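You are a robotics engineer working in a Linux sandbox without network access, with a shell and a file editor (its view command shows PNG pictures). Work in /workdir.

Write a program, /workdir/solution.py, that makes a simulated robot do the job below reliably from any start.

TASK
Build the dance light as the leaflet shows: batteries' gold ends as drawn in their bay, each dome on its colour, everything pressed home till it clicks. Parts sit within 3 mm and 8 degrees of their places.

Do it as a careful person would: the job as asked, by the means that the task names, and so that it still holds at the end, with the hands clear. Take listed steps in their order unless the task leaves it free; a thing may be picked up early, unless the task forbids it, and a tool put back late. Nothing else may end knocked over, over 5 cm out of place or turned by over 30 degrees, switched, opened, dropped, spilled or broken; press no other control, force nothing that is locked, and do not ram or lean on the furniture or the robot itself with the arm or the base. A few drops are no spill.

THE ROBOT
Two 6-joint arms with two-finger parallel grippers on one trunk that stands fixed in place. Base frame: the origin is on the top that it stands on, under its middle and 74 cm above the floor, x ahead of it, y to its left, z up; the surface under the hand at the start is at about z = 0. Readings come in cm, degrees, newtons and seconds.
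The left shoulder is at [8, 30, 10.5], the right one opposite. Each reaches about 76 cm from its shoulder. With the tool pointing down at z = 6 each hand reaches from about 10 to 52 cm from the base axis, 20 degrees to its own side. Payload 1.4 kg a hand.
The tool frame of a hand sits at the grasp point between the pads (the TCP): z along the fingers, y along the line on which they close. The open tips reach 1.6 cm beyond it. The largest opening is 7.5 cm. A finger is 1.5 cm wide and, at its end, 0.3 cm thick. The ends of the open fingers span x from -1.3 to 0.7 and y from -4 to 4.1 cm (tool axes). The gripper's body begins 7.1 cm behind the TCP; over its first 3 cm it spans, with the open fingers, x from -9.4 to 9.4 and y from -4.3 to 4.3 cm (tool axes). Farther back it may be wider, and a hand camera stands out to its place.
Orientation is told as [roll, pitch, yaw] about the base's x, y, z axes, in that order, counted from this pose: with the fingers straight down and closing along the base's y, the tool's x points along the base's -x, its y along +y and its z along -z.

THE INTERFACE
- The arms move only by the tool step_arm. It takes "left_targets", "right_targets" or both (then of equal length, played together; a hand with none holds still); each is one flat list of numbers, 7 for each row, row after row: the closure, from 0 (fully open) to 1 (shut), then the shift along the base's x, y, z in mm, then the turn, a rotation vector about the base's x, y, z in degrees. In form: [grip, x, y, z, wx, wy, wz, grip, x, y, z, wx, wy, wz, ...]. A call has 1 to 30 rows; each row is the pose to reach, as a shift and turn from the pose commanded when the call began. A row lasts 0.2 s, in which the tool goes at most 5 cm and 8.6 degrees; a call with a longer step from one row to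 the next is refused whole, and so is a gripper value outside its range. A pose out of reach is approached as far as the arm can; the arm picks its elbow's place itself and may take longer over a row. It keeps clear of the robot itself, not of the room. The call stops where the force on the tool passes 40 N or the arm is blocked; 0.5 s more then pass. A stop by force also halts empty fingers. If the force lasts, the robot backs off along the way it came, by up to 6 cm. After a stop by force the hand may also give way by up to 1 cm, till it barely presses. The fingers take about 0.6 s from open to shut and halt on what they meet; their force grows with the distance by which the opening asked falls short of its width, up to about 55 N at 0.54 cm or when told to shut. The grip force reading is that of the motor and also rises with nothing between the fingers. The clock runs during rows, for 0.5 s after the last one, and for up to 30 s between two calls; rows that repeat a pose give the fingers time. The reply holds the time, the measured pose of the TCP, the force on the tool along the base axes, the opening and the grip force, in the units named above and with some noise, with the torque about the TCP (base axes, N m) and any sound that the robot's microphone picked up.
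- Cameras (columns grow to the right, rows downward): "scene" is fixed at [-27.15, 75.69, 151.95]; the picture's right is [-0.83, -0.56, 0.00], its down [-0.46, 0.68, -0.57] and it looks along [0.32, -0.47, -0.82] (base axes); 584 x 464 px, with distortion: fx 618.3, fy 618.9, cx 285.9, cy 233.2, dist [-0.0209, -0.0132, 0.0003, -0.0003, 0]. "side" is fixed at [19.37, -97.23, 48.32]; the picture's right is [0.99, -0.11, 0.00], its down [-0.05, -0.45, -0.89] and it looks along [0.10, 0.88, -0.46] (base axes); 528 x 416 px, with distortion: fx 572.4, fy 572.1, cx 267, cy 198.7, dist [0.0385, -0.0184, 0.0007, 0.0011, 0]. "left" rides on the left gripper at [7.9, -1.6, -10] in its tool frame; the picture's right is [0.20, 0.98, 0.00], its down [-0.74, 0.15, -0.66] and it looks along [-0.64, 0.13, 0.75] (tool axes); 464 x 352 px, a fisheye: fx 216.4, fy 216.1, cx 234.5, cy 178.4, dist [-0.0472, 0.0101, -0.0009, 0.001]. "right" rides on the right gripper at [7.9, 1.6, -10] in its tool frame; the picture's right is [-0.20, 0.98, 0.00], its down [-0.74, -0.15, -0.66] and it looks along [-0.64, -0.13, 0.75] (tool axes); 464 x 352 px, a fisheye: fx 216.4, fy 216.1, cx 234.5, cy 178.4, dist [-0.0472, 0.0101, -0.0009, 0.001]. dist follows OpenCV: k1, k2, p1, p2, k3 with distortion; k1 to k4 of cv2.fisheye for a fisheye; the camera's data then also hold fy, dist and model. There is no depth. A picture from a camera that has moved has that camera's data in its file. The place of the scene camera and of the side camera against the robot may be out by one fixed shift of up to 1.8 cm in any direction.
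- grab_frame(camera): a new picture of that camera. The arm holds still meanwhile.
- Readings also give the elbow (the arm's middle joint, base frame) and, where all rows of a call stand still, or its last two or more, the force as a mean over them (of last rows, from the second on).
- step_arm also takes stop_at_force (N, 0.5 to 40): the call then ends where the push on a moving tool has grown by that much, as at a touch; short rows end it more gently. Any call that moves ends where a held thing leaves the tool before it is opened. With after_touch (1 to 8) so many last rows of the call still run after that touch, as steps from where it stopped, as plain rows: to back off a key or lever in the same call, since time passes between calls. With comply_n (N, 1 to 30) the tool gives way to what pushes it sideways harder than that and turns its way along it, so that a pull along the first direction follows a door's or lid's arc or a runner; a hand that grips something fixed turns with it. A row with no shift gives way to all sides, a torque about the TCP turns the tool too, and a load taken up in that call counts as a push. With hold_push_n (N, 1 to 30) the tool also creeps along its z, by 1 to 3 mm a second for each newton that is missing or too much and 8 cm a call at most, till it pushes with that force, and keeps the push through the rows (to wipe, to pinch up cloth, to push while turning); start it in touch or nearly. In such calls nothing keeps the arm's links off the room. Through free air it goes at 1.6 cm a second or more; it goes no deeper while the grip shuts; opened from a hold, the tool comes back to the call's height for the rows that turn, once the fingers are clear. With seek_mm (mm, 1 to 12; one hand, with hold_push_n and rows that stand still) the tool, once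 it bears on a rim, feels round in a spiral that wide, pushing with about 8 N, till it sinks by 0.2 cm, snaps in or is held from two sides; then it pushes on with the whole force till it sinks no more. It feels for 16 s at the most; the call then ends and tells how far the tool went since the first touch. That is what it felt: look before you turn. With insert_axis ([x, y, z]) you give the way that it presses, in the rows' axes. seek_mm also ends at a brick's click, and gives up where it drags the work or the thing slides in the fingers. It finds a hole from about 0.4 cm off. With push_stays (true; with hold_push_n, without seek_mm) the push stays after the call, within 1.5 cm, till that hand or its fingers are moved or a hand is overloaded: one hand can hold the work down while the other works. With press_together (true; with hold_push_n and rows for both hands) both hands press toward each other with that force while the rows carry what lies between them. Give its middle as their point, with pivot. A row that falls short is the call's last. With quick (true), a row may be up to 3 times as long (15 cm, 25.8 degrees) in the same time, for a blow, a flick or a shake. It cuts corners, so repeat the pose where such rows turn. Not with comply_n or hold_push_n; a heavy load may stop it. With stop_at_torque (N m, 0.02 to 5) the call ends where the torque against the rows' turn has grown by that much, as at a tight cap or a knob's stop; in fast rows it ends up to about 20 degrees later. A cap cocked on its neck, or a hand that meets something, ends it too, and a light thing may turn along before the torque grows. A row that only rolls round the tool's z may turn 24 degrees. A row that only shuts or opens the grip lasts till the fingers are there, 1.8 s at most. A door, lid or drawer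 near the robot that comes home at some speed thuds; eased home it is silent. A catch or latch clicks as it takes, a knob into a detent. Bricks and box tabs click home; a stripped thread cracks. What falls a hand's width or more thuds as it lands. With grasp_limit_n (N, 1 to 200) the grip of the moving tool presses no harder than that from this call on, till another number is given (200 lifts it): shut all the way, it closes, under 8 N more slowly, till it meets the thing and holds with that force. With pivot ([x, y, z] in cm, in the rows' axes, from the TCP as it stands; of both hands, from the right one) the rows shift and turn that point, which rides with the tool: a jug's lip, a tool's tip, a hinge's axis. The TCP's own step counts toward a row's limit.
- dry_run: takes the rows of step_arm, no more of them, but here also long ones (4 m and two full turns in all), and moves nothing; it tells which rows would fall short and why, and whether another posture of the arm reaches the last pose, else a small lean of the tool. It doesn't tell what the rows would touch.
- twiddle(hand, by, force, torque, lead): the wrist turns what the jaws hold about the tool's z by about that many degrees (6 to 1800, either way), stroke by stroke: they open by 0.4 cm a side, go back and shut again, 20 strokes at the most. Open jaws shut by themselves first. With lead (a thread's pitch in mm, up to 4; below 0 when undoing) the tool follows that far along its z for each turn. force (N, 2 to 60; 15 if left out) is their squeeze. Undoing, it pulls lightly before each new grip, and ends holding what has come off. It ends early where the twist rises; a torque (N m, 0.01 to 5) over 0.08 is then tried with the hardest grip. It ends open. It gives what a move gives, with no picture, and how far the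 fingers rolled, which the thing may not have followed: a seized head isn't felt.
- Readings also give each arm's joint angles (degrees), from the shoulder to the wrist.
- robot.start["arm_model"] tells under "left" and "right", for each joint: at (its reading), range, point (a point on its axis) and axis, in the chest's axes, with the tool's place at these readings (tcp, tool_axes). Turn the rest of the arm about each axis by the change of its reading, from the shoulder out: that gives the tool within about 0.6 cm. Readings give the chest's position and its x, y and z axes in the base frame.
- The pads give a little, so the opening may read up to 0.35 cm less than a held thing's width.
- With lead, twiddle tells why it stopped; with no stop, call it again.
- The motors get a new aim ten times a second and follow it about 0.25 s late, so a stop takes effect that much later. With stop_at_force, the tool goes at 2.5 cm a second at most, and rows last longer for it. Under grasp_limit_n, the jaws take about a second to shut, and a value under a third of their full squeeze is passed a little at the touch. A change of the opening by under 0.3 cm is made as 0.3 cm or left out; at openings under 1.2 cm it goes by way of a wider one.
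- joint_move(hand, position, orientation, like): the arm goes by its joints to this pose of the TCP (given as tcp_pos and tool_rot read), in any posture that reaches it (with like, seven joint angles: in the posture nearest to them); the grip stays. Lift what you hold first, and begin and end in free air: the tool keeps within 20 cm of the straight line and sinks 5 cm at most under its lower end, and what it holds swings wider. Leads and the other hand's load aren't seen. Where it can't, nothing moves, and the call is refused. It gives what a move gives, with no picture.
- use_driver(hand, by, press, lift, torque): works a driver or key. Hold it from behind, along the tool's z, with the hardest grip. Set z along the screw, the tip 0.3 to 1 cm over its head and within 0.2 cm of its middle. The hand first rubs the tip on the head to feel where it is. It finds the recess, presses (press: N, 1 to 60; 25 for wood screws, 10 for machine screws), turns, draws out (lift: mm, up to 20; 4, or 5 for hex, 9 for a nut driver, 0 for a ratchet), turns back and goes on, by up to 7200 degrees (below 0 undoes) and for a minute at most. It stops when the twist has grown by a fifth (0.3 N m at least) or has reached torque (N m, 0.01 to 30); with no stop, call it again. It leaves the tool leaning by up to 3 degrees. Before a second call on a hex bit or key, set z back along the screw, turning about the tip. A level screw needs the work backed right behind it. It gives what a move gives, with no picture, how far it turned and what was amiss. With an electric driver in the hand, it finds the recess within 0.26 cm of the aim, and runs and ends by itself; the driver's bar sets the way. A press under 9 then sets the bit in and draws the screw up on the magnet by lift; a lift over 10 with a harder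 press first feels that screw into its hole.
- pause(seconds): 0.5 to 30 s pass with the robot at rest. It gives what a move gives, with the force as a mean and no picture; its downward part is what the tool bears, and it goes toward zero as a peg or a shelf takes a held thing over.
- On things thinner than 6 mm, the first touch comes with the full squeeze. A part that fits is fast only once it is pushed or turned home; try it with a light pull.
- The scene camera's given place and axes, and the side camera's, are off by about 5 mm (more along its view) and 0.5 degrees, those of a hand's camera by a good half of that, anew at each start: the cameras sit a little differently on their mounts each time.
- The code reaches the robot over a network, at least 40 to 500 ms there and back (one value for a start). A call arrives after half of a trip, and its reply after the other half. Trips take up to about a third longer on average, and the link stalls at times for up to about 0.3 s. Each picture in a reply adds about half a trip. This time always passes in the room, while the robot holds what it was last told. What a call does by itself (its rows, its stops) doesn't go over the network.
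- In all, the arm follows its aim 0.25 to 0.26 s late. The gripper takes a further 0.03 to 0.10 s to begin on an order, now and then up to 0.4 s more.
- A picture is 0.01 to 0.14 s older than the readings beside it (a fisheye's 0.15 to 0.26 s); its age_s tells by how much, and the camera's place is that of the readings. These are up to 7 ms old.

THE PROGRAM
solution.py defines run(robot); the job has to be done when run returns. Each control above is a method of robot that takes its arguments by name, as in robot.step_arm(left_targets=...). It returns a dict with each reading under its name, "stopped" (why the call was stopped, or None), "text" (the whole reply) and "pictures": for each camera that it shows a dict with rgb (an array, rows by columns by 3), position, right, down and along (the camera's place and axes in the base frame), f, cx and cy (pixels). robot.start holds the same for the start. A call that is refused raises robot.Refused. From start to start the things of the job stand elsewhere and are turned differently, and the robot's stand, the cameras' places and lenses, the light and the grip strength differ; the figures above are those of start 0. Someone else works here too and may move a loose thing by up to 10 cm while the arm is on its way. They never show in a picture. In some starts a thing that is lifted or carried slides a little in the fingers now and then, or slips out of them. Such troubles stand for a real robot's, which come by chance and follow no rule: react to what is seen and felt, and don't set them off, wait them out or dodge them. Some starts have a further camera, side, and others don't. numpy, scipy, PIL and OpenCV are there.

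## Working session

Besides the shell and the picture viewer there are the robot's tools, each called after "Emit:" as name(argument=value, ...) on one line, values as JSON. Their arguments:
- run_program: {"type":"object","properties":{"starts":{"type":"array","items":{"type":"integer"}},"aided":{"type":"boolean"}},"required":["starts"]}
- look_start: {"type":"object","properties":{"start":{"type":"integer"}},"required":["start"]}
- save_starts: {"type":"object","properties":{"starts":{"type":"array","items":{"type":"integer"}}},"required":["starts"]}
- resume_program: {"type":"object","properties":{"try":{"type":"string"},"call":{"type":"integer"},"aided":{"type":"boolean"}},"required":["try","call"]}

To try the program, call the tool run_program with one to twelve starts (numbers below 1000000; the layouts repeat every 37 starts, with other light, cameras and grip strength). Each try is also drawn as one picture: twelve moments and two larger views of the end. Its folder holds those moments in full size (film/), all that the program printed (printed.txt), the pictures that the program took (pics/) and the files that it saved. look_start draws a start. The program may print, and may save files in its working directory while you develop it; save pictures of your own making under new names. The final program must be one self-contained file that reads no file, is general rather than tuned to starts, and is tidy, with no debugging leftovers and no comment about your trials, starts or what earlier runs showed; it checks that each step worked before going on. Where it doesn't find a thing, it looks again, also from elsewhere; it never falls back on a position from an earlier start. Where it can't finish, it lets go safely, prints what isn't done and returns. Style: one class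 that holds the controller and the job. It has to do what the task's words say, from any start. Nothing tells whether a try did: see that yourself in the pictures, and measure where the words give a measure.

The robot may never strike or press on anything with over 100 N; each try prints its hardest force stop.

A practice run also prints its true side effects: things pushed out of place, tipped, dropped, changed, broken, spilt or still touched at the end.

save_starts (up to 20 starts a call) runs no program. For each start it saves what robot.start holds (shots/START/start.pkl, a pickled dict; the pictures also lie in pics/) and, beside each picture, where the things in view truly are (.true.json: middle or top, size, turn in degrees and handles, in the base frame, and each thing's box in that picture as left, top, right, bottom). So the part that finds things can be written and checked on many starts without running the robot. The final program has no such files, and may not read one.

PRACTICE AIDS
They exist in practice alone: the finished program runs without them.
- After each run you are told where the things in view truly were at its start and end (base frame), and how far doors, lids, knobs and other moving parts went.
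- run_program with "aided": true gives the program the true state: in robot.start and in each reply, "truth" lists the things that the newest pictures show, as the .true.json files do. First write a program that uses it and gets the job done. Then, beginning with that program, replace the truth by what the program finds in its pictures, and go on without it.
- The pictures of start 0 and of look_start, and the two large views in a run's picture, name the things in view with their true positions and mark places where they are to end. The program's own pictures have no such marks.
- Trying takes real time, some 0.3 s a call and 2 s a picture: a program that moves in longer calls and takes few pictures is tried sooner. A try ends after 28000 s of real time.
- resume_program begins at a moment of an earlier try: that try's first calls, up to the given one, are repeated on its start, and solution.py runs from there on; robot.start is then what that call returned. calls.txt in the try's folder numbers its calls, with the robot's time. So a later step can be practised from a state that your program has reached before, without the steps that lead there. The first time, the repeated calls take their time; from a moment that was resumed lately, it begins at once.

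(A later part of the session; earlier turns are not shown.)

```bash
cd /workdir && cat solution.py | head -200
```

```text
import sys
sys.path.insert(0,'/workdir')
from dev import *
class Done(Exception): pass
class E(Dev):
    def hook(s,arm,tool,goal,inset,over,force,wig):
        corner=goal@shift(PLATE[0],PLATE[1],0)
        # inward shift, height, share of tilt, yaw
        K=np.array([(inset,.9,1,0),(inset,.45,1,0),(inset,.2,1,0),(inset,0,1,0),(inset,0,1,0),(0,0,1,0),(-over/2,0,1,0),(-over,0,1,0),(-over,0,1,wig),(-over,0,.8,-wig),(-over,0,.6,wig),(-over,0,.4,-wig),(-over,0,.2,wig/2),(-over,0,0,-wig/2),(-over,0,0,wig),(-over,0,0,0),(-over,0,0,-wig),(-over/2,0,0,0),(0,0,0,0),(0,0,0,0)])
        tools=corner@shift(-K[:,0],-K[:,0],K[:,1])@turn(0,-2.7*K[:,2])@turn(1,4.8*K[:,2])@turn(2,K[:,3])@invert(corner)@tool
        s.glide(arm,tools[0],.3); s.settle(arm,tools[0],apply(invert(tool),corner[:3,3]),[.1,.1,.25],2)
        q=s.postures(arm,tools[1:])
        s.send(arm,s.lead(arm,q)+np.minimum(np.arange(len(q))/3,1)[:,None]*wind_up(arm.side,q[0],goal[:3,3],force))
    def peck(s,arm,goal,tool):
        part=arm.held; kind=KINDS[part.kind]; nose,mouth=apply(part.grasp,kind.nose*Z),apply(goal,kind.nose*Z)
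        def miss(): 
            m=untwist(invert(goal)@nearest_twin(part.kind,goal,goal)@invert(nearest_twin(part.kind,goal,s.tool(arm)@part.grasp))@s.tool(arm)@part.grasp)
            return np.r_[apply(s.tool(arm),nose)-mouth,m[5]]
        s.glide(arm,shift(0,0,kind.clear+.4)@tool,.4)
        rng=np.random.default_rng(1); s.clicked=False
        for i in range(1,11):
          off=rng.normal(0,.11,2)*(i>0); yaw=rng.normal(0,.7)*(i>0)
          for name,par in dict(a=(.3,.4,2,0),b=(.3,.7,2,0),c=(.3,.5,2,1.5),d=(.3,.5,4,1.5)).items():
            seated=shift(*off,0)@shift(mouth)@turn(2,yaw)@shift(-mouth)@tool
            s.hook(arm,seated,shift(*off,0)@goal@turn(2,yaw),*par); m0=''
            s.note('trial',i,name,off,yaw,m0,miss(),arm.force,s.clicked)
            if s.clicked: raise Done
            s.glide(arm,shift(0,0,.8)@s.tool(arm),.3)
        raise Done
def run(robot):
    d=E(robot); d.resume=('027_start34',139)
    try: d.build()
    except Done: pass
```

```bash
cd /workdir && cat src/a_geometry.py src/b_shapes.py
```

```text
"""Builds the dance light: batteries, cover, bulbs, domes, knob, spindle and mirror ball.

Lengths are in cm, angles in degrees, poses are 4 x 4 matrices in the robot's base frame.
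The pose of a part has its z along the part's axis, pointing up once the part is built in.
"""
import time
from functools import lru_cache
from types import SimpleNamespace as Record

import cv2
import numpy as np
from scipy.ndimage import gaussian_filter1d
from scipy.optimize import least_squares
from scipy.spatial.transform import Rotation

# ---------------------------------------------------------------- poses

X, Y, Z = np.eye(3)


def turn(axis, degrees):
    """Poses turned about the x (0), y (1) or z (2) axis."""
    angle = np.radians(degrees)
    pose = np.zeros(np.shape(angle) + (4, 4))
    i, j = (axis + 1) % 3, (axis + 2) % 3
    pose[..., axis, axis] = pose[..., 3, 3] = 1
    pose[..., i, i] = pose[..., j, j] = np.cos(angle)
    pose[..., j, i] = np.sin(angle)
    pose[..., i, j] = -np.sin(angle)
    return pose


def shift(*vector):
    """Poses shifted by an array of vectors, or by x, y and z."""
    vector = np.asarray(vector[0], float) if len(vector) == 1 else np.stack(np.broadcast_arrays(*vector), -1)
    pose = np.tile(np.eye(4), vector.shape[:-1] + (1, 1))
    pose[..., :3, 3] = vector
    return pose


def twist(six):
    """The pose given by a shift and a rotation vector."""
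    pose = shift(six[:3])
    pose[:3, :3] = cv2.Rodrigues(np.radians(np.asarray(six[3:6], float)))[0]
    return pose


def untwist(pose):
    """Shift and rotation vector of poses."""
    return np.concatenate([pose[..., :3, 3], Rotation.from_matrix(pose[..., :3, :3]).as_rotvec(degrees=True)], -1)


def invert(pose):
    result = np.zeros_like(pose)
    result[..., :3, :3] = np.swapaxes(pose[..., :3, :3], -1, -2)
    result[..., :3, 3] = -np.einsum('...ji,...j->...i', pose[..., :3, :3], pose[..., :3, 3])
    result[..., 3, 3] = 1
    return result


def apply(pose, points):
    """Points (n x 3) carried by a pose, or by each of several poses."""
    points = np.asarray(points, float)
    if pose.ndim == 2:
        return points @ pose[:3, :3].T + pose[:3, 3]
    return points @ np.swapaxes(pose[..., :3, :3], -1, -2) + pose[..., None, :3, 3]


def unit(vector):
    return vector / (np.linalg.norm(vector, axis=-1, keepdims=True) + 1e-12)


def norm(vector):
    return np.linalg.norm(vector, axis=-1)


def angle_between(a, b):
    return np.degrees(np.arccos(np.clip((unit(a) * unit(b)).sum(-1), -1, 1)))


def heading(vector):
    return np.degrees(np.arctan2(vector[..., 1], vector[..., 0]))


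def wrap(degrees):
    return (degrees + 180) % 360 - 180


def frame(origin, z, near_x=None):
    """The pose at origin with the given z axis, its x axis as near to near_x as may be."""
    z = unit(np.asarray(z, float))
    if near_x is None:
        near_x = X if abs(z[2]) > 0.7 else Z
    y = unit(np.cross(z, near_x))
    pose = shift(origin)
    pose[:3, :3] = np.c_[np.cross(y, z), y, z]
    return pose


def between(start, end, shares):
    """Poses on the straight way from start to end."""
    shares = np.asarray(shares, float)[:, None]
    poses = shift(start[:3, 3] + shares * (end[:3, 3] - start[:3, 3]))
    spin = Rotation.from_matrix(end[:3, :3] @ start[:3, :3].T).as_rotvec()
    poses[:, :3, :3] = Rotation.from_rotvec(shares * spin).as_matrix() @ start[:3, :3]
    return poses


def combinations(*values):
    return [grid.ravel() for grid in np.meshgrid(*values, indexing='ij')]


def circle(radius, height, count):
    angle = np.linspace(0, 2 * np.pi, count, endpoint=False)
    return np.c_[radius * np.cos(angle), radius * np.sin(angle), np.full(count, height)]


# ---------------------------------------------------------------- the arms

LIMITS = np.array([[-148, 173], [-88, 118], [2, 175], [-88, 88], [2, 178], [-118, 118]], float)
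UPPER_ARM, FOREARM, WRIST, TCP = 26.4, (24.5, 6.0), 7.4, (4.4, 16.63)
FRICTION = np.array([0.22, 0.55, 0.6, 0.5, 0.42, 0.4])  # how far a joint trails its command
BACKLASH = np.array([0.15, 0.035, 0.0, 0.0, 0.06, 0.04])  # how far a link trails its motor
STIFFNESS = np.array([80, 80, 80, 10, 10, 10])  # N m per radian
MOST_WIND_UP = 19
LINK_MASSES = (1.5, 1.0, 0.45, 0.35, 0.7)
PARKED = np.array([-15, -15, 70, 70, 90, 0], float)
DOWN = np.diag([-1.0, 1, -1, 1])


def links(side, q):
    """The frames of the six joints and of the tool; side is 1 for the left arm and -1 for the right."""
    q = np.asarray(q, float)
    frames = [shift(6, 30 * side, 10.5) @ turn(2, -side * q[..., 0])]
    for step in (shift(2, 0, 0) @ turn(1, q[..., 1]),
                 shift(0, 0, UPPER_ARM) @ turn(1, q[..., 2] - 90),
                 shift(FOREARM[0], 0, FOREARM[1]) @ turn(1, q[..., 3]),
                 shift(WRIST, 0, 0) @ turn(2, side * (q[..., 4] - 90)),
                 turn(0, -side * q[..., 5]),
                 shift(TCP[1], 0, -TCP[0]) @ turn(1, 90)):
        frames.append(frames[-1] @ step)
    return frames


def joint_axes(side, frames):
    """Points on the joints' axes and their directions."""
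    columns = ((2, -side), (1, 1), (1, 1), (1, 1), (2, side), (0, -side))
    return (np.stack([f[..., :3, 3] for f in frames[:6]], -2),
            np.stack([sign * f[..., :3, k] for f, (k, sign) in zip(frames, columns)], -2))


def solve_joints(side, tool):
    """Joint angles that bring the tool to the given poses; nan where the arm is too short."""
    wrist = (tool @ [-TCP[0], 0, -TCP[1], 1])[..., :3] - [6, 30 * side, 10.5]
    azimuth = heading(wrist)
    hand = turn(2, -azimuth) @ tool @ turn(1, -90)
    pitch = np.arctan2(-hand[..., 2, 0], hand[..., 0, 0])
    out = np.hypot(wrist[..., 0], wrist[..., 1]) - 2 - WRIST * np.cos(pitch)
    up = wrist[..., 2] + WRIST * np.sin(pitch)
    a, b, d = UPPER_ARM, np.hypot(*FOREARM), np.hypot(out, up)
    with np.errstate(invalid='ignore'):
        shoulder = np.degrees(np.arctan2(out, up) - np.arccos((a * a + d * d - b * b) / (2 * a * d)))
        elbow = 180 + np.degrees(np.arctan2(FOREARM[1], FOREARM[0]) - np.arccos((a * a + b * b - d * d) / (2 * a * b)))
    return np.stack([-side * azimuth, shoulder, elbow, wrap(np.degrees(pitch) - shoulder - elbow + 90),
                     90 + side * np.degrees(np.arcsin(np.clip(hand[..., 1, 0], -1, 1))),
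                     -side * np.degrees(np.arctan2(-hand[..., 1, 2], hand[..., 1, 1]))], -1)


def droop(side, q):
    """How far the arm's own weight turns each link beyond its motor."""
    frames = links(side, q)
    points, axes = joint_axes(side, frames)
    centres = [(points[..., k, :] + points[..., k + 1, :]) / 2 for k in (1, 2, 3)]
    centres += [points[..., 4, :], (frames[6] @ [-TCP[0], 0, -10, 1])[..., :3]]
    torque = np.zeros(np.shape(q))
    for k, (centre, mass) in enumerate(zip(centres, LINK_MASSES)):
        moment = (np.cross((centre[..., None, :] - points) / 100, -9.81 * mass * Z) * axes).sum(-1)
        torque[..., :k + 2] += moment[..., :k + 2]
    return 0.07 * torque + np.array([0, 0, 0, 0.12, 0.15, 0]) * np.tanh(torque / 0.1)


def wind_up(side, q, point, force):
    """How far the joints' commands have to lie beyond a posture for the hand to bear down on a point."""
    pivots, axes = joint_axes(side, links(side, q))
    return np.degrees(np.cross(axes, (point - pivots) / 100) @ (-force * Z) / STIFFNESS)


def joint_margin(q):
    """How far postures are from the joints' ends and from the stretched elbow; -99 if out of reach."""
    low, high = LIMITS.T + [[0, 0, 18, 0, 12, 0], [0, 0, -3, 0, -12, 0]]
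    return np.nan_to_num(np.minimum(q - low, high - q).min(-1), nan=-99)


# ---------------------------------------------------------------- cameras

def project(view, points):
    """Pixels of points given in the base frame."""
    local = (np.asarray(points) - view.pose[:3, 3]) @ view.pose[:3, :3]
    radius = np.hypot(local[..., 0], local[..., 1]) + 1e-12
    angle = np.arctan2(radius, local[..., 2])
    scale = angle * np.polyval(view.lens, angle * angle) / radius
    return local[..., :2] * scale[..., None] * view.focal + view.centre


def rays(view, pixels):
    """Unit rays of pixels, in the base frame."""
    plane = (np.asarray(pixels, float) - view.centre) / view.focal
    radius = norm(plane) + 1e-12
    angle = radius
    for _ in range(6):
        angle = radius / np.polyval(view.lens, angle * angle)
    local = np.concatenate([plane * (np.sin(angle) / radius)[..., None], np.cos(angle)[..., None]], -1)
    return local @ view.pose[:3, :3].T


def on_level(view, pixels, height):
    """Where the pixels' rays meet a level plane."""
    ray = rays(view, pixels)
    return view.pose[:3, 3] + ray * ((height - view.pose[2, 3]) / np.minimum(ray[..., 2], -1e-3))[..., None]


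def sample(image, pixels):
    """The image's values at pixels that need not be whole."""
    pixels = np.asarray(pixels, np.float32)
    grid = pixels.reshape(-1, pixels.shape[-2] if pixels.ndim > 2 else 1, 2)
    values = cv2.remap(image, grid, None, cv2.INTER_LINEAR, borderMode=cv2.BORDER_CONSTANT)
    return values.reshape(pixels.shape[:-1] + image.shape[2:])


def moved(view, pose):
    """The same picture with its camera put at another pose."""
    return Record(**{**vars(view), 'pose': pose})
# ---------------------------------------------------------------- shapes

def box(pose, half, corner=0.0, padding=0.0):
    """A solid block; with rounded upright corners it can be a cylinder, and with padding all round a ball."""
    return Record(pose=pose, half=np.asarray(half, float), corner=corner, padding=padding)


def cylinder(pose, radius, bottom, top):
    return box(pose @ shift(0, 0, (bottom + top) / 2), (radius, radius, (top - bottom) / 2), radius)


def distance(solid, points):
    """How far points lie outside a solid."""
    local = np.abs((points - solid.pose[:3, 3]) @ solid.pose[:3, :3]) - solid.half
    x, y, z = local[..., 0] + solid.corner, local[..., 1] + solid.corner, local[..., 2]
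    flat = np.hypot(np.maximum(x, 0), np.maximum(y, 0)) + np.minimum(np.maximum(x, y), 0) - solid.corner
    return np.hypot(np.maximum(flat, 0), np.maximum(z, 0)) + np.minimum(np.maximum(flat, z), 0) - solid.padding


def clearance(points, radii, solids, enough=3.0):
    """For each body, made of balls (bodies x balls x 3), the gap to the table and the solids."""
    gap = np.minimum((points[..., 2] - radii).min(-1), enough)
    flat, sizes = points.reshape(-1, 3), np.broadcast_to(radii, points.shape[:-1]).ravel()
    low, high = flat.T - sizes - enough, flat.T + sizes + enough
    for solid in solids:
        reach = np.abs(solid.pose[:3, :3]) @ solid.half + solid.padding
        near = np.arange(len(flat))
        for k in (2, 1, 0):
            near = near[(low[k, near] < solid.pose[k, 3] + reach[k]) & (high[k, near] > solid.pose[k, 3] - reach[k])]
        np.minimum.at(gap, near // points.shape[-2], distance(solid, flat[near]) - sizes[near])
    return gap


def hidden(view, points, solids, margin=0.12):
    """Which points have a solid between them and the camera."""
    ray = unit(view.pose[:3, 3] - points)
    steps = points[:, None] + ray[:, None] * np.r_[0.3:3:0.3, 3:12:0.6][:, None]
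    result = np.zeros(len(points), bool)
    for solid in solids:
        result |= distance(solid, steps).min(1) < margin
    return result


# The outline of a finger in the tool's axes: z, its two edges in x, and its thickness.
FINGER = np.array([[1.6, -0.45, 0.45, 0.3], [0.0, -1.4, 0.65, 0.7], [-2.2, -3.1, 0.75, 1.25], [-4.3, -5.0, 0.8, 2.0],
                   [-5.8, -7.4, 0.8, 2.7], [-7.0, -9.6, 0.8, 3.3]])
FINGER_TIP, PAD, OPENING = 1.6, 1.5, 7.5
UPPER_ARM_SOLID = box(shift(0, 0, 13), (3.5, 4, 16))
ROBOT_FEET = [cylinder(shift(6, 30, 0), 5, 0, 14), cylinder(shift(6, -30, 0), 5, 0, 14), cylinder(shift(-1, 0, 0), 7, 0, 40)]


def finger_points(width, sign):
    points = []
    for z in (1.6, 1.1, 0.5, -0.2, -1.0, -1.8, -2.6, -3.4, -4.2, -5.0, -5.9, -7.0):
        low, high, thickness = (np.interp(-z, -FINGER[:, 0], FINGER[:, k]) for k in (1, 2, 3))
        for x in np.linspace(low, high, 2 + int((high - low) / 1.8)):
            points += [(x, sign * width / 2, z), (x, sign * (width / 2 + thickness), z)]
    return np.array(points)


def hand_balls(side, width):
    """The gripper and its camera as balls (x, y, z, radius) in the tool's axes."""
    fingers = np.vstack([finger_points(width, 1), finger_points(width, -1)])
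    fingers[:, 0] = np.where(fingers[:, 2] > 0.4, np.copysign(np.maximum(abs(fingers[:, 0]), PAD / 2), fingers[:, 0]), fingers[:, 0])
    rack = [(x, y, -8.7, 1.6) for x in (-8.2, -5.5, -2.8, -0.3) for y in (-3.1, 0, 3.1)]
    motor = [(-TCP[0], 0, z, 3.1) for z in (-12, -15, -18, -21)]
    camera = [(8.4, -1.7 * side, -10.5, 2.1), (5, -1.0 * side, -11.7, 1.2), (2, -0.5 * side, -11.7, 1.2)]
    return np.vstack([np.c_[fingers, np.interp(fingers[:, 2], (-3, 0), (0.55, 0))], rack, motor, camera])


def arm_balls(side, q):
    """The forearm and the wrist as balls: their middles for each posture, and their radii."""
    frames = links(side, q)
    forearm = apply(frames[2], [(x, 0, FOREARM[1]) for x in (4, 9, 14, 19, FOREARM[0])])
    wrist = apply(frames[4], [(0, 0, 0), (0, 0, 3.5), (0, 0, 7)])
    return np.concatenate([forearm, wrist], -2), np.full(8, 3.5)


# ---------------------------------------------------------------- the kit

HUES = {'red': (345, 8), 'orange': (12, 32), 'yellow': (38, 62), 'green': (105, 152), 'blue': (205, 240),
        'purple': (262, 300)}
TOP, HUB, DISC_RADIUS = 4.0, np.array([2.8, 0, 4.0]), 1.9
SOCKETS = HUB + circle(5.2, 0, 6)
SHAFT, BAY = np.array([10.3, -5.6, TOP]), np.array([-8.15, 0, 0.8])
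BATTERY_SEATS = (2.53, -2.53)
MAT = 0.8
KIT_SIZE = np.array([12, 7.5, TOP])


def kit_solids(kit):
    """The bare base, with its open bay."""
    walls = [((3.35, 0), (8.65, 7.5)), ((-11.55, 0), (0.45, 7.5)), ((-8.2, 6.45), (3, 1.05)), ((-8.2, -6.45), (3, 1.05))]
    solids = [box(kit @ shift(*middle, TOP / 2), (*half, TOP / 2)) for middle, half in walls]
    solids += [cylinder(kit @ shift(socket), 1.08, 0, 0.6) for socket in SOCKETS]
    return solids + [cylinder(kit @ shift(HUB), 1.15, 0, 1.2), cylinder(kit @ shift(SHAFT), 0.3, 0, 1.0)]


def arc(radius, middle, tall, first, last, count):
    angle = np.radians(np.linspace(first, last, count))
    return list(zip(radius * np.cos(angle), middle + tall * np.sin(angle)))


# What is known of each kind of part:
#   pieces  the profiles (radius, height) of its convex pieces
#   blocks  the cylinders (radius, bottom, top) that enclose it
#   coat    how it looks at some heights; None stands for its own colour
#   least   how well it has to fit the pictures to count as found
#   middle  the height of its middle, width its thickness there
#   stands  its own heights when it is found upright, foot that at which it may be stood on the table, if at all
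#   grips   where to hold it: width, heights, how far the fingertips pass the axis, and the hand's least and most lean
#   nose    the height of the end that has to find the hole
#   clear   how high over its seat it is clear of the base, rim how high it stays if it misses its hole
#   catch   how far off it still finds its hole
DEPTHS = (0.3, 0.45, 0.7)
KINDS = {
    'battery': Record(pieces=[[(1.3, -2.5), (1.3, 2.2)], [(0.35, 2.2), (0.35, 2.5)]], blocks=[(1.3, -2.5, 2.5)],
                      coat=[('gold', 1.2), ('gold', 1.7), ('grey', -0.4), ('grey', -1.6)], least=0.35,
                      middle=0.0, width=2.6, stands=[2.5], foot=None, grips=[(2.6, (0,), DEPTHS, 60, 120)],
                      nose=0, clear=3.2, rim=1.2, catch=0.25),
    'cover': Record(coat=[('grey', 0.3)], least=0.42, middle=0.3, width=1.2, stands=[], foot=None,
                    grips=[(1.2, (1.1,), DEPTHS, 0, 40)], nose=0, clear=0.4, rim=0.4, catch=0.2),
    'bulb': Record(pieces=[[(0.7, 0)] + arc(0.7, 1.2, 0.7, 0, 90, 6), [(0.27, -0.6), (0.27, 0)]],
                   blocks=[(0.3, -0.6, 0), (0.7, 0, 1.8)], coat=[('white', 0.35), ('white', 0.9), ('white', 1.4)], least=0.35,
                   middle=0.9, width=1.4, stands=[0.75], foot=None, grips=[(1.4, (0.85, 1.05), DEPTHS, 0, 110)],
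                   nose=-0.6, clear=0.65, rim=0.5, catch=0.12),
    'dome': Record(pieces=[[(1.4, 0)] + arc(1.4, 2.1, 1.3, 0, 90, 7)], blocks=[(1.4, 0, 2.7), (1.05, 2.7, 3.4)],
                   coat=[(None, 0.8), (None, 1.7), (None, 2.6)], least=0.45,
                   middle=1.6, width=2.8, stands=[0], foot=0, grips=[(2.8, (1.6,), DEPTHS, 0, 110)],
                   nose=0, clear=2.6, rim=0.6, catch=0.14),
    'knob': Record(pieces=[[(1.0, 0), (1.0, 1.8)]], blocks=[(1.0, 0, 1.8)], coat=[('white', 0.6), ('white', 1.3)], least=0.5,
                   middle=0.9, width=2.0, stands=[0], foot=0, grips=[(2.0, (1.1,), DEPTHS, 0, 110)],
                   nose=0, clear=1.0, rim=0.95, catch=0.12),
    'spindle': Record(pieces=[[(0.6, 0.3), (0.6, 5.1)], [(0.9, 0), (0.9, 0.3)], [(0.38, 5.1), (0.38, 6.35)],
                              [(0.38, -1.2), (0.38, 0)]], blocks=[(0.9, 0, 0.3), (0.6, -1.2, 6.35)], coat=[], least=0.28,
                      middle=2.6, width=1.2, stands=[1.2], foot=None, grips=[(1.2, (2.0, 3.0), DEPTHS, 0, 110)],
                      nose=-1.2, clear=1.2, rim=1.2, catch=0.1),
    'ball': Record(pieces=[arc(3.97, 0, 3.97, -90, 90, 19), [(0.95, 3.8), (0.95, 5.85)], [(0.9, -4.25), (0.9, -3.8)],
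                           [(0.95, 5.85)], [(0.9, -4.25)], [(0.42, -4.25)]],
                   blocks=[(1.0, -4.25, 5.9)], coat=[], least=0.28,
                   middle=0.0, width=7.9, stands=[4.53, 4.25], foot=4.25, grips=[(1.95, (5.0, 5.25), DEPTHS, 0, 105)],
                   nose=-4.25, clear=1.3, rim=1.2, catch=0.12),
}
NIP = 1.15  # the ball is too big for the fingers, but their tips can nip it this far short of its middle
PLATE, FIN = np.array([3.2, 5.7, 0.15]), np.array([0.5, 1.8, 0.75])


def part_solids(kind, pose):
    if kind == 'cover':
        return [box(pose @ shift(0, 0, PLATE[2]), PLATE), box(pose @ shift(0, 0, 2 * PLATE[2] + FIN[2]), FIN)]
    globe = [box(pose, (0, 0, 0), 0, KINDS[kind].width / 2)] * (kind == 'ball')
    return globe + [cylinder(pose, *block) for block in KINDS[kind].blocks]


@lru_cache(None)
def pieces(kind, count=28):
    """Points on each convex piece of a part, in its own axes."""
    if kind == 'cover':
        corners = np.stack(combinations(*[(-1, 1)] * 3), 1)
        return [(corners + Z)[corners[:, 2] > 0] * PLATE, (corners + Z) * FIN + 2 * PLATE * Z]
    return [np.vstack([circle(*point, count) for point in profile]) for profile in KINDS[kind].pieces]


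def skin(kind, count):
    """Points all over a part, in its own axes."""
    if kind == 'cover':
        return np.stack(combinations(PLATE[0] * np.linspace(-1, 1, 3), PLATE[1] * np.linspace(-1, 1, 5), [0]), 1)
    return np.vstack(pieces(kind, count))


@lru_cache(None)
def grips(kind):
    """The ways to hold a part: the tool's poses in the part's axes and their merit. Only a firm grip can press it home."""
    found = []
    for width, heights, depths, least, most in KINDS[kind].grips:
        leans = np.arange(-120, 121, 5 if kind in ('bulb', 'dome') else 10)
        lean, depth, height = combinations(leans[(abs(leans) >= least) & (abs(leans) <= most)], depths, heights)
        holds = shift(0, 0, height) @ turn(1, lean) @ DOWN @ shift(0, 0, depth - FINGER_TIP)
        merit = 6 * (depth - 0.3) - 3 * (height - heights[0]) * (kind != 'spindle')
        if kind == 'ball':
            room = norm(apply(holds, hand_balls(1, width)[:, :3])).min(1) - KINDS[kind].width / 2
            merit += 12 * np.minimum(room - 0.25, 0) - 99 * (room < -0.1)
        found.append(Record(holds=turn(2, 90 * (kind == 'cover')) @ holds, merit=merit, heights=height, leans=lean, firm=True,
                            width=width, opening=width + (2.6 if kind == 'ball' else 1.4), play=(-0.42, 0.12)))
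    if kind == 'ball':
        lean, roll = combinations(np.arange(0, 181, 15), np.arange(0, 360, 20))
        holds = turn(1, lean) @ turn(2, roll) @ DOWN @ shift(0, 0, -FINGER_TIP - NIP)
        holds = holds[distance(part_solids(kind, np.eye(4))[1], apply(holds, hand_balls(1, OPENING)[:, :3])).min(1) > 1]
        found.append(Record(holds=holds, merit=np.full(len(holds), -6.0), heights=np.zeros(len(holds)), firm=False,
                            width=7.1, opening=OPENING, play=(-1.2, 0.36)))
    return found


def resting_poses(kind, step, tips=(0,)):
    """The ways in which a part stands and lies on a level plane, with its middle over the origin, or is tipped there."""
    if kind == 'cover':
        return turn(2, np.arange(0, 180, step / 2))
    tilt, height = {'ball': (119, 3.78), 'spindle': (93.5, 0.75)}.get(kind, (90, KINDS[kind].width / 2))
    yaw, tip = combinations(np.arange(0, 360, step), tips)
    height += abs(tip) / 150 * (kind != 'ball')
    lying = turn(2, yaw) @ shift(0, 0, height) @ turn(1, tilt + tip) @ shift(0, 0, -KINDS[kind].middle)
    return np.concatenate([shift(0, 0, np.array(KINDS[kind].stands)), lying])


def spins(kind, step=12):
    """The turns about its axis that leave a part as it was."""
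    return turn(2, np.arange(0, 360, 180 if kind == 'cover' else step))


def middle_of(kind, pose):
    return apply(pose, KINDS[kind].middle * Z)


def nearest_twin(kind, pose, other):
    """The pose, turned about its axis as far as the part allows, to be most like the other."""
    if kind == 'cover':
        return max(pose @ spins(kind), key=lambda twin: twin[:3, 0] @ other[:3, 0])
    return frame(pose[:3, 3], pose[:3, 2], other[:3, 0])
```

```bash
cd /workdir && cat src/k_control.py
```

```text
# ---------------------------------------------------------------- the controller and the job

HOVER = 2.5  # how high over a part the hand begins to move straight
RELEASE_GAP = 0.7  # how much wider than a part the fingers are opened to let it go
GRIP_FORCE, NIP_FORCE = 45, 20
RELAY_COST = 2.5  # how much better a way home by way of the table has to be than the direct one
ATTEMPTS = 8
PICTURE_AGE = 0.35  # a picture shows the past, so the arm has to have been at rest for so long
WANTED = {'battery': 2, 'bulb': 6}
# Till the room has been seen, the hands stay high and no farther ahead than they are at the start.
UNSEEN_ROOM = Record(solids=[box(shift(63, 0, 15), (15, 70, 15)), box(shift(30, 0, 4), (25, 70, 5))])


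def leaflet():
    """The stages of the job in their order, each with its steps; how the batteries lie is left to be seen."""
    def stage(kind, seats, colours=(None,) * 6):
        return [Record(kind=kind, colour=colour, seat=seat, attempts=0, done=False) for seat, colour in zip(seats, colours)]
    return [stage('battery', [None, None]), stage('cover', [shift(BAY[0], 0, 3.6)]), stage('bulb', shift(SOCKETS + 0.65 * Z)),
            stage('dome', shift(SOCKETS), HUES), stage('knob', [shift(SHAFT)]), stage('spindle', [shift(HUB + 1.2 * Z)]),
            stage('ball', [shift(HUB + 10.55 * Z)])]


def is_parked(arm):
    return np.abs(arm.q - PARKED).max() < 5


def roominess(gap):
    """What a gap between the hand and the things round it is worth."""
    return 6 * np.minimum(gap, 0.4) + np.minimum(gap, 1.5) + 20 * np.minimum(gap - 0.05, 0)


class Setback(Exception):
    """A step did not work out and has to be begun again."""


class NoWay(Setback):
    """The arm cannot get to where it is wanted."""


class DanceLight:

    def __init__(self, robot):
        self.robot = robot
        self.arms = [Record(name=name, side=side, errors=slice(first, first + 17), grip=0.0, held=None,
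                            greys=np.ones((1, 3)), play=FRICTION.copy(), slack=np.zeros(6), motors=None)
                     for name, side, first in (('left', 1, 0), ('right', -1, 17))]
        self.clicked = False
        self.read(robot.start)
        for arm in self.arms:
            arm.command = arm.motors.copy()
            picture = robot.start['pictures'].get(arm.name) or self.grab(arm.name)
            arm.seat = invert(links(arm.side, arm.motors)[6]) @ camera_pose(picture)
        self.state = np.zeros(37)  # the errors of both arms, then x, y and yaw of the base
        self.state[34] = 30
        self.covariance = np.diag(np.r_[ARM_SPREAD, ARM_SPREAD, 5, 5, 20] ** 2)
        self.room, self.wood, self.parts = UNSEEN_ROOM, [], []
        self.mistakes = []  # the parts that a closer look did not bear out
        self.stages, self.surveys = leaflet(), 0
        self.random = np.random.default_rng(0)

    # ---- readings

    def read(self, reply):
        self.reply = reply
        heard = reply.get('heard') or ''
        if 'snap' in heard or 'pop' in heard:
            self.clicked = heard.rfind('snap') > heard.rfind('pop')
        for arm in self.arms:
            pose = shift(reply[arm.name + '_tcp_pos'])
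            pose[:3, :3] = Rotation.from_euler('xyz', reply[arm.name + '_tool_rot'], degrees=True).as_matrix()
            motors = solve_joints(arm.side, pose @ DOWN)
            told = np.delete(reply[arm.name + '_joint angles'], 2)
            if not np.all(np.abs(motors - told) < 0.5):
                motors = told
            if arm.motors is not None:
                arm.slack = np.clip(arm.slack + motors - arm.motors, -BACKLASH, BACKLASH)
            arm.motors, arm.q = motors, motors - arm.slack
            arm.width = reply[arm.name + '_gripper_width']
            arm.force = np.array(reply[arm.name + '_ft_force'])

    def grab(self, camera):
        return self.robot.grab_frame(camera=camera)['pictures'][camera]

    def other(self, arm):
        return self.arms[arm is self.arms[0]]

    def tool(self, arm, q=None):
        return true_tool(arm.side, self.state[arm.errors], arm.q if q is None else q)

    def postures(self, arm, tool):
        return readings_for(arm.side, self.state[arm.errors], tool)

    def camera_seat(self, arm):
        return arm.seat @ twist(self.state[arm.errors][11:])

    @property
    def kit(self):
        return kit_pose(self.state[34:])

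    def look(self, arm):
        """A picture from the hand's camera, with the hand itself marked as hiding the room."""
        time.sleep(PICTURE_AGE)
        view = make_view(self.grab(arm.name))
        view.tool = self.tool(arm)
        view.pose = view.tool @ self.camera_seat(arm)
        arm.lens = mask_hand(view, arm.width)
        arm.greys = np.vstack([arm.greys, table_greys(arm.lens)])[:1500]
        arm.lens.cast = np.median(arm.greys, 0).astype(np.float32)
        return arm.lens

    # ---- moving

    def send(self, arm, commands, **options):
        """Plays joint commands as rows of the tool's pose; False if the arm was stopped."""
        poses = links(arm.side, np.vstack([arm.command, commands]))[6]
        rows = np.c_[np.full(len(commands), arm.grip), 10 * (poses[1:, :3, 3] - poses[0, :3, 3]),
                     untwist(poses[1:] @ invert(poses[0]))[:, 3:]]
        self.read(self.robot.step_arm(**{arm.name + '_targets': rows.ravel().tolist()}, **options))
        arm.command = arm.motors.copy() if self.reply['stopped'] else commands[-1]
        return not self.reply['stopped']

    def drive(self, arm, corners, pace=4.5, **options):
        """Plays joint commands along straight stretches, no more than pace cm a row."""
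        fine = np.vstack([arm.command, corners])
        fine = np.vstack([np.linspace(a, b, 2 + int(np.abs(b - a).max()))[1:] for a, b in zip(fine, fine[1:])])
        poses = links(arm.side, np.vstack([arm.command, fine]))[6]
        effort = np.cumsum(np.maximum(norm(np.diff(poses[:, :3, 3], axis=0)) / pace,
                                      norm(untwist(poses[1:] @ invert(poses[:-1]))[:, 3:]) / 8.2) + 1e-6)
        marks = np.linspace(0, effort[-1], 2 + int(effort[-1]))[1:]
        commands = np.stack([np.interp(marks, np.r_[0, effort], np.r_[a, b]) for a, b in zip(arm.command, fine.T)], 1)
        return all(self.send(arm, commands[first:first + 30], **options) for first in range(0, len(commands), 30))

    def lead(self, arm, path):
        """Commands that run ahead of a path of postures by what friction and backlash hold the joints back."""
        commands, at, ahead, play = [], arm.q, arm.command - arm.q, arm.play + BACKLASH
        for q in path:
            moving, way = np.abs(q - at) > 0.03, np.sign(q - at)
            needed = play * np.interp(np.abs(q - at), (0.1, 0.8), (0.7, 1))
            ahead = np.where(moving, way * np.clip(way * ahead, needed, play + 0.3), np.clip(ahead, -play - 0.3, play + 0.3))
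            at = np.where(moving, q, at)
            commands.append(at + ahead)
        return np.array(commands)

    def follow(self, arm, path, pace=4.5):
        if not self.drive(arm, self.lead(arm, path), pace):
            raise Setback('the %s arm was stopped: %s' % (arm.name, self.reply['stopped']))

    def solids(self, arm, ignore=None, now=False):
        """All that the arm has to keep clear of: now, or once the other arm has made way."""
        solids = self.room.solids + self.wood + kit_solids(self.kit) + ROBOT_FEET
        for part in self.parts:
            if part is not arm.held and part is not ignore:
                solids = solids + part_solids(part.kind, self.place_of(part))
        other = self.other(arm)
        frames = links(other.side, other.q if now or other.held else PARKED)
        return solids + [box(frames[6] @ shift(0, 0, -10), (10.5, 7, 12)), box(frames[2] @ shift(14, 0, 4), (18, 4, 6)),
                         box(frames[1] @ shift(0, 0, 13), (4, 5, 17))]

    def gap(self, arm, q, width=None, ignore=None, load=True, now=False):
        """How far the arm, with what it holds, is from everything else at each posture."""
        balls = hand_balls(arm.side, arm.width if width is None else width)
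        if load and arm.held:
            rim = apply(arm.held.grasp, skin(arm.held.kind, 8))
            balls = np.vstack([balls, np.c_[rim, np.zeros(len(rim))]])
        hand = apply(self.tool(arm, q), balls[:, :3])
        folded = (distance(UPPER_ARM_SOLID, apply(invert(links(arm.side, q)[1]), hand)) - balls[:, 3]).min(1)
        points, radii = arm_balls(arm.side, q + self.state[arm.errors][:6])
        return np.minimum(folded, clearance(np.concatenate([hand, points], 1), np.r_[balls[:, 3], radii],
                                            self.solids(arm, ignore, now)))

    def route(self, arm, goal):
        """The corners of a way to a posture that keeps clear of everything."""
        def is_clear(a, b):
            path = np.linspace(a, b, 3 + int(np.abs(b - a).max() / 2))
            away = np.abs(path[:, None] - [arm.q, goal]).max(2)
            return np.all(self.gap(arm, path, now=True) > np.minimum((ends - 0.25 + 0.06 * away).min(1), 2.0))

        def ways_out(q):
            tool = self.tool(arm, q)
            lifted = [shift(0, 0, rise) @ tool @ shift(0, 0, -back) for rise, back in ((4, 0), (2, 5), (10, 0), (6, 9))]
            folded = [q + share * (PARKED - q) * [0, 1, 1, 0, 0, 0] for share in (0.3, 0.6, 1)]
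            return [[q]] + [[q, via] for via in list(self.postures(arm, np.array(lifted))) + folded
                            if joint_margin(via) > 0 and is_clear(q, via)]

        def length(way):
            return (20 + np.abs(np.diff(way, axis=0)).max(1)).sum()
        ends = self.gap(arm, np.array([arm.q, goal]), now=True)
        if is_clear(arm.q, goal):
            return [goal]
        trees = ways_out(arm.q), ways_out(goal)
        pairs = [(first, last) for first in trees[0] for last in trees[1]]
        for _ in range(300):
            for first, last in sorted(pairs, key=lambda pair: length(pair[0] + pair[1][::-1])):
                if is_clear(first[-1], last[-1]):
                    way, corners = first + last[::-1], []
                    while len(way) > 1:
                        way = way[next((k for k in range(len(way) - 1, 1, -1) if is_clear(way[0], way[k])), 1):]
                        corners.append(way[0])
                    return corners
            target = self.random.uniform([-70, -40, 40, -30, 40, -110], [90, 50, 140, 85, 140, 110])
            nearest = [min(tree, key=lambda way: norm(way[-1] - target)) for tree in trees]
            steps = [way[-1] + (target - way[-1]) * min(1, 35 / norm(target - way[-1])) for way in nearest]
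            pairs = []
            for k, (way, step) in enumerate(zip(nearest, steps)):
                if is_clear(way[-1], step):
                    trees[k].append(way + [step])
                    pair = [trees[k][-1], min(trees[1 - k], key=lambda other: norm(other[-1] - step))]
                    pairs.append(pair[::1 - 2 * k])
        raise NoWay('no clear way for the %s arm' % arm.name)

    def travel(self, arm, goal):
        other = self.other(arm)
        if goal is not PARKED and not other.held and not is_parked(other):
            self.park(other)
        for corner in self.route(arm, goal):
            self.follow(arm, [corner], 3.0 if arm.held else 4.5)

    def park(self, arm):
        """Takes the arm out of the way; the move by joints there makes sure of what the arm is commanded."""
        self.travel(arm, PARKED)
        tool = links(arm.side, PARKED)[6]
        self.read(self.robot.joint_move(hand=arm.name, position=tool[:3, 3].tolist(), like=np.insert(PARKED, 2, 0).tolist(),
                                        orientation=Rotation.from_matrix((tool @ DOWN)[:3, :3]).as_euler('xyz', True).tolist()))
        arm.command = PARKED.copy()

    def line(self, arm, tool):
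        """The postures that lead the tool along a straight line."""
        start = self.tool(arm)
        count = 2 + int(norm(tool[:3, 3] - start[:3, 3]))
        path = self.postures(arm, between(start, tool, np.linspace(0, 1, count)[1:]))
        if np.isnan(path).any():
            raise Setback('out of reach')
        return np.clip(path, *LIMITS.T)

    def glide(self, arm, tool, pace=1.0):
        self.follow(arm, self.line(arm, tool), pace)

    def settle(self, arm, tool, point, tolerance, most):
        """Nudges the joints till a point in the tool's axes rests where it would at the pose."""
        for _ in range(most):
            if norm((apply(self.tool(arm), point) - apply(tool, point)) / tolerance) < 1:
                break
            self.glide(arm, tool, 0.15)

    def press(self, arm, tool, point, force, way=()):
        """Aims the tool at a pose and winds the soft joints up so far that it bears down on the point with the force."""
        q = self.line(arm, tool)[-1]
        wound = wind_up(arm.side, q, point, force)
        wound *= min(1, MOST_WIND_UP / (np.abs(wound).max() + 1e-9))
        last = q + np.clip(10 * wound, -1, 1) * (arm.play + BACKLASH) + wound
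        self.drive(arm, list(self.lead(arm, way)) + [last], 0.2 + force / 25 if force else 0.8)

    def set_grip(self, arm, width, **options):
        arm.grip = float(np.clip(1 - width / OPENING, 0, 1))
        self.send(arm, np.tile(arm.command, (2, 1)), **options)

    # ---- looking

    def viewpoints(self, arm, target, reach, steepest=35, count=1500, gap=2.5):
        """Postures from which the camera sees the target clear of the fingers, at most so far from straight down."""
        random = self.random
        slant, azimuth = steepest * np.sqrt(random.uniform(0, 1, count)), random.uniform(-180, 180, count)
        sight = turn(2, azimuth) @ turn(1, 180 - slant) @ turn(2, random.uniform(-180, 180, count))
        tools = (shift(target) @ sight @ shift(0, 0, -reach) @ turn(1, random.uniform(10, 24, count))
                 @ shift(-arm.seat[:3, 3]))
        q = self.postures(arm, tools)
        q = q[joint_margin(q) > 5][:250]
        return q[self.gap(arm, q) > gap] if len(q) else q

    def survey(self, arm, spots, reach=32, most=8):
        """Takes pictures till each of the spots on the table has been seen twice from near and above."""
        targets = spots[self.random.integers(0, len(spots), 30)]
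        choices = np.vstack([self.viewpoints(arm, target, reach, 40, 60) for target in targets])
        cameras = self.tool(arm, choices) @ self.camera_seat(arm)
        away = cameras[:, None, :3, 3] - spots
        worth = np.clip(2.2 - norm(away) / reach, 0, 1) * np.clip((60 - angle_between(away, Z)) / 25, 0, 1)
        worth *= is_free(arm.lens, project(moved(arm.lens, np.eye(4)), apply(invert(cameras), spots)))
        wanted, chosen = np.full(len(spots), 1.8), []
        while len(choices) and len(chosen) < most:
            gain = np.minimum(worth, wanted).dot(wanted)
            if gain.max() < 0.04 * len(spots):
                break
            chosen.append(choices[gain.argmax()])
            wanted = np.maximum(wanted - worth[gain.argmax()], 0)
            worth[norm(cameras[:, :3, 3] - cameras[gain.argmax(), :3, 3]) < 0.3 * reach] = 0
        return list(self.tour(arm, chosen))

    def tour(self, arm, postures):
        """Yields a picture from each of the postures that the arm can get to."""
        while postures:
            postures.sort(key=lambda q: np.abs(q - arm.q).max())
            try:
                self.travel(arm, postures.pop(0))
            except NoWay:
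                continue
            yield self.look(arm)

    def sight_kit(self, arm, view):
        """Learns from a picture of the base where it stands and how the arm is truly built.

        Gives the pose that the base has for this arm in this posture, or None if the picture does not show it.
        """
        domed = [part.colour for part in self.parts if part.kind == 'dome' and part.built]
        solids = kit_solids(np.eye(4))[4:]
        solids += [solid for part in self.parts if part.built for solid in part_solids(part.kind, part.seat)]
        if arm.held:
            solids += part_solids(arm.held.kind, invert(self.kit) @ view.tool @ arm.held.grasp)
        kit, matches = find_kit(view, domed)
        if kit is not None:
            fit = fit_discs(view, align_to_spots(view, kit, matches, domed), solids)
        else:
            kit, fit = self.kit, fit_discs(view, invert(self.kit) @ view.pose, solids)
        if not fit:
            return None
        camera, spread = fit

        def misfit(state):
            errors = state[arm.errors]
            expected = invert(kit_pose(state[34:])) @ true_tool(arm.side, errors, arm.q) @ arm.seat @ twist(errors[11:])
            return untwist(shift(-HUB) @ expected @ invert(camera) @ shift(HUB))
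        noise = spread + np.diag(ARM_NOISE ** 2)
        slope, miss = jacobian(misfit, self.state), misfit(self.state)
        if miss @ np.linalg.solve(slope @ self.covariance @ slope.T + noise, miss) > 40 or self.covariance[36, 36] > 99:
            self.forget_kit(5, 20)
            self.state[34:] = *apply(kit, HUB)[:2], heading(kit[:3, 0])
        state = self.state
        for _ in range(3):
            slope = jacobian(misfit, state)
            gain = self.covariance @ slope.T @ np.linalg.inv(slope @ self.covariance @ slope.T + noise)
            state = self.state - gain @ (misfit(state) + slope @ (self.state - state))
        self.state, self.covariance = state, self.covariance - gain @ slope @ self.covariance
        self.note('kit', arm.name, miss, misfit(state), state[34:], np.sqrt(np.diag(spread)))
        leeway = np.diag((3 * ARM_NOISE) ** 2)
        return self.kit @ about_hub(leeway @ np.linalg.solve(leeway + spread, misfit(state)))

    def forget_kit(self, shifted, turned):
        """Allows for the base having been moved by about so much."""
        self.covariance[34:, 34:] += np.diag([shifted, shifted, turned]) ** 2

    def find_base(self, arm):
        """Looks for the base from above, first where it is thought to be and then round about."""
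        hub = apply(self.kit, HUB)
        for target in np.vstack([hub, hub, hub + circle(12, 0, 5), [(25, y, TOP) for y in (0, 25, -25)]]):
            choices = self.viewpoints(arm, target, 26 if arm.held is None else 30)
            if len(choices):
                self.travel(arm, choices[np.abs(choices - arm.q).max(1).argmin()])
                if self.sight_kit(arm, self.look(arm)) is not None:
                    return
        raise Setback('the base is not to be seen')

    def calibrate(self, arm):
        """Looks at the base from postures that differ as much as may be."""
        self.find_base(arm)
        hub = apply(self.kit, HUB)
        choices = np.vstack([self.viewpoints(arm, hub, reach, 50) for reach in (15, 20, 25)])
        chosen = [arm.q]
        for _ in range(7):
            apart = norm((choices[:, None] - chosen) * [1, 1, 1, 1, 1, 0.7]).min(1)
            chosen.append(choices[apart.argmax()])
        for view in self.tour(arm, chosen[1:]):
            self.sight_kit(arm, view)

    def take_stock(self):
        """Looks over the whole table to learn what stands where; every other time from nearer by."""
        self.surveys += 1
        reach = 32 if self.surveys % 2 else 27
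        spots = np.stack(combinations(np.arange(10, 70, 3.0), np.arange(-63, 64, 3.0), [0]), 1)
        if self.room is not UNSEEN_ROOM:
            spots = spots[at_cells(self.room.open, spots) > 0.5]
        views = []
        for arm in self.arms:
            far = norm(spots[:, :2] - [6, 30 * arm.side])
            views += self.survey(arm, spots[(spots[:, 1] * arm.side > -3) & (far > 7) & (far < 63)], reach, int(8200 / reach ** 2))
            self.find_base(arm)
        self.park(arm)
        for view in views:
            blank_out(view, apply(self.kit, KIT_SIZE * np.stack(combinations((-1, 0, 1), (-1, 0, 1), (0, 1)), 1)), 1)
        if self.room is UNSEEN_ROOM:
            self.room = map_room(views) or UNSEEN_ROOM
            if self.room is UNSEEN_ROOM:
                raise Setback('the mats and the leaflet are not to be seen')
        found = find_parts(views, self.room, room_round([box(self.kit, KIT_SIZE)], 1) > 0)
        self.parts = [part for part in self.parts if part.built]
        for part in sorted(found, key=self.doubt):
            if len(self.like(part)) < WANTED.get(part.kind, 1):
                self.parts.append(part)
        self.wood = find_wood(views, self.room, [part for part in self.parts if not part.built])
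        self.note('stock', [(part.kind, part.colour, round(part.fit, 2), middle_of(part.kind, part.pose)) for part in self.parts if not part.built])

    def like(self, sort):
        """The known parts of the same kind and colour."""
        return [part for part in self.parts if (part.kind, part.colour) == (sort.kind, sort.colour)]

    def doubt(self, part):
        """Low for a part that fits the pictures well and is not where one was wrongly seen before."""
        return 0.2 * sum(other.kind == part.kind and norm((other.pose - part.pose)[:3, 3]) < 2 for other in self.mistakes) - part.fit

    def note(self, *what):
        pass
```

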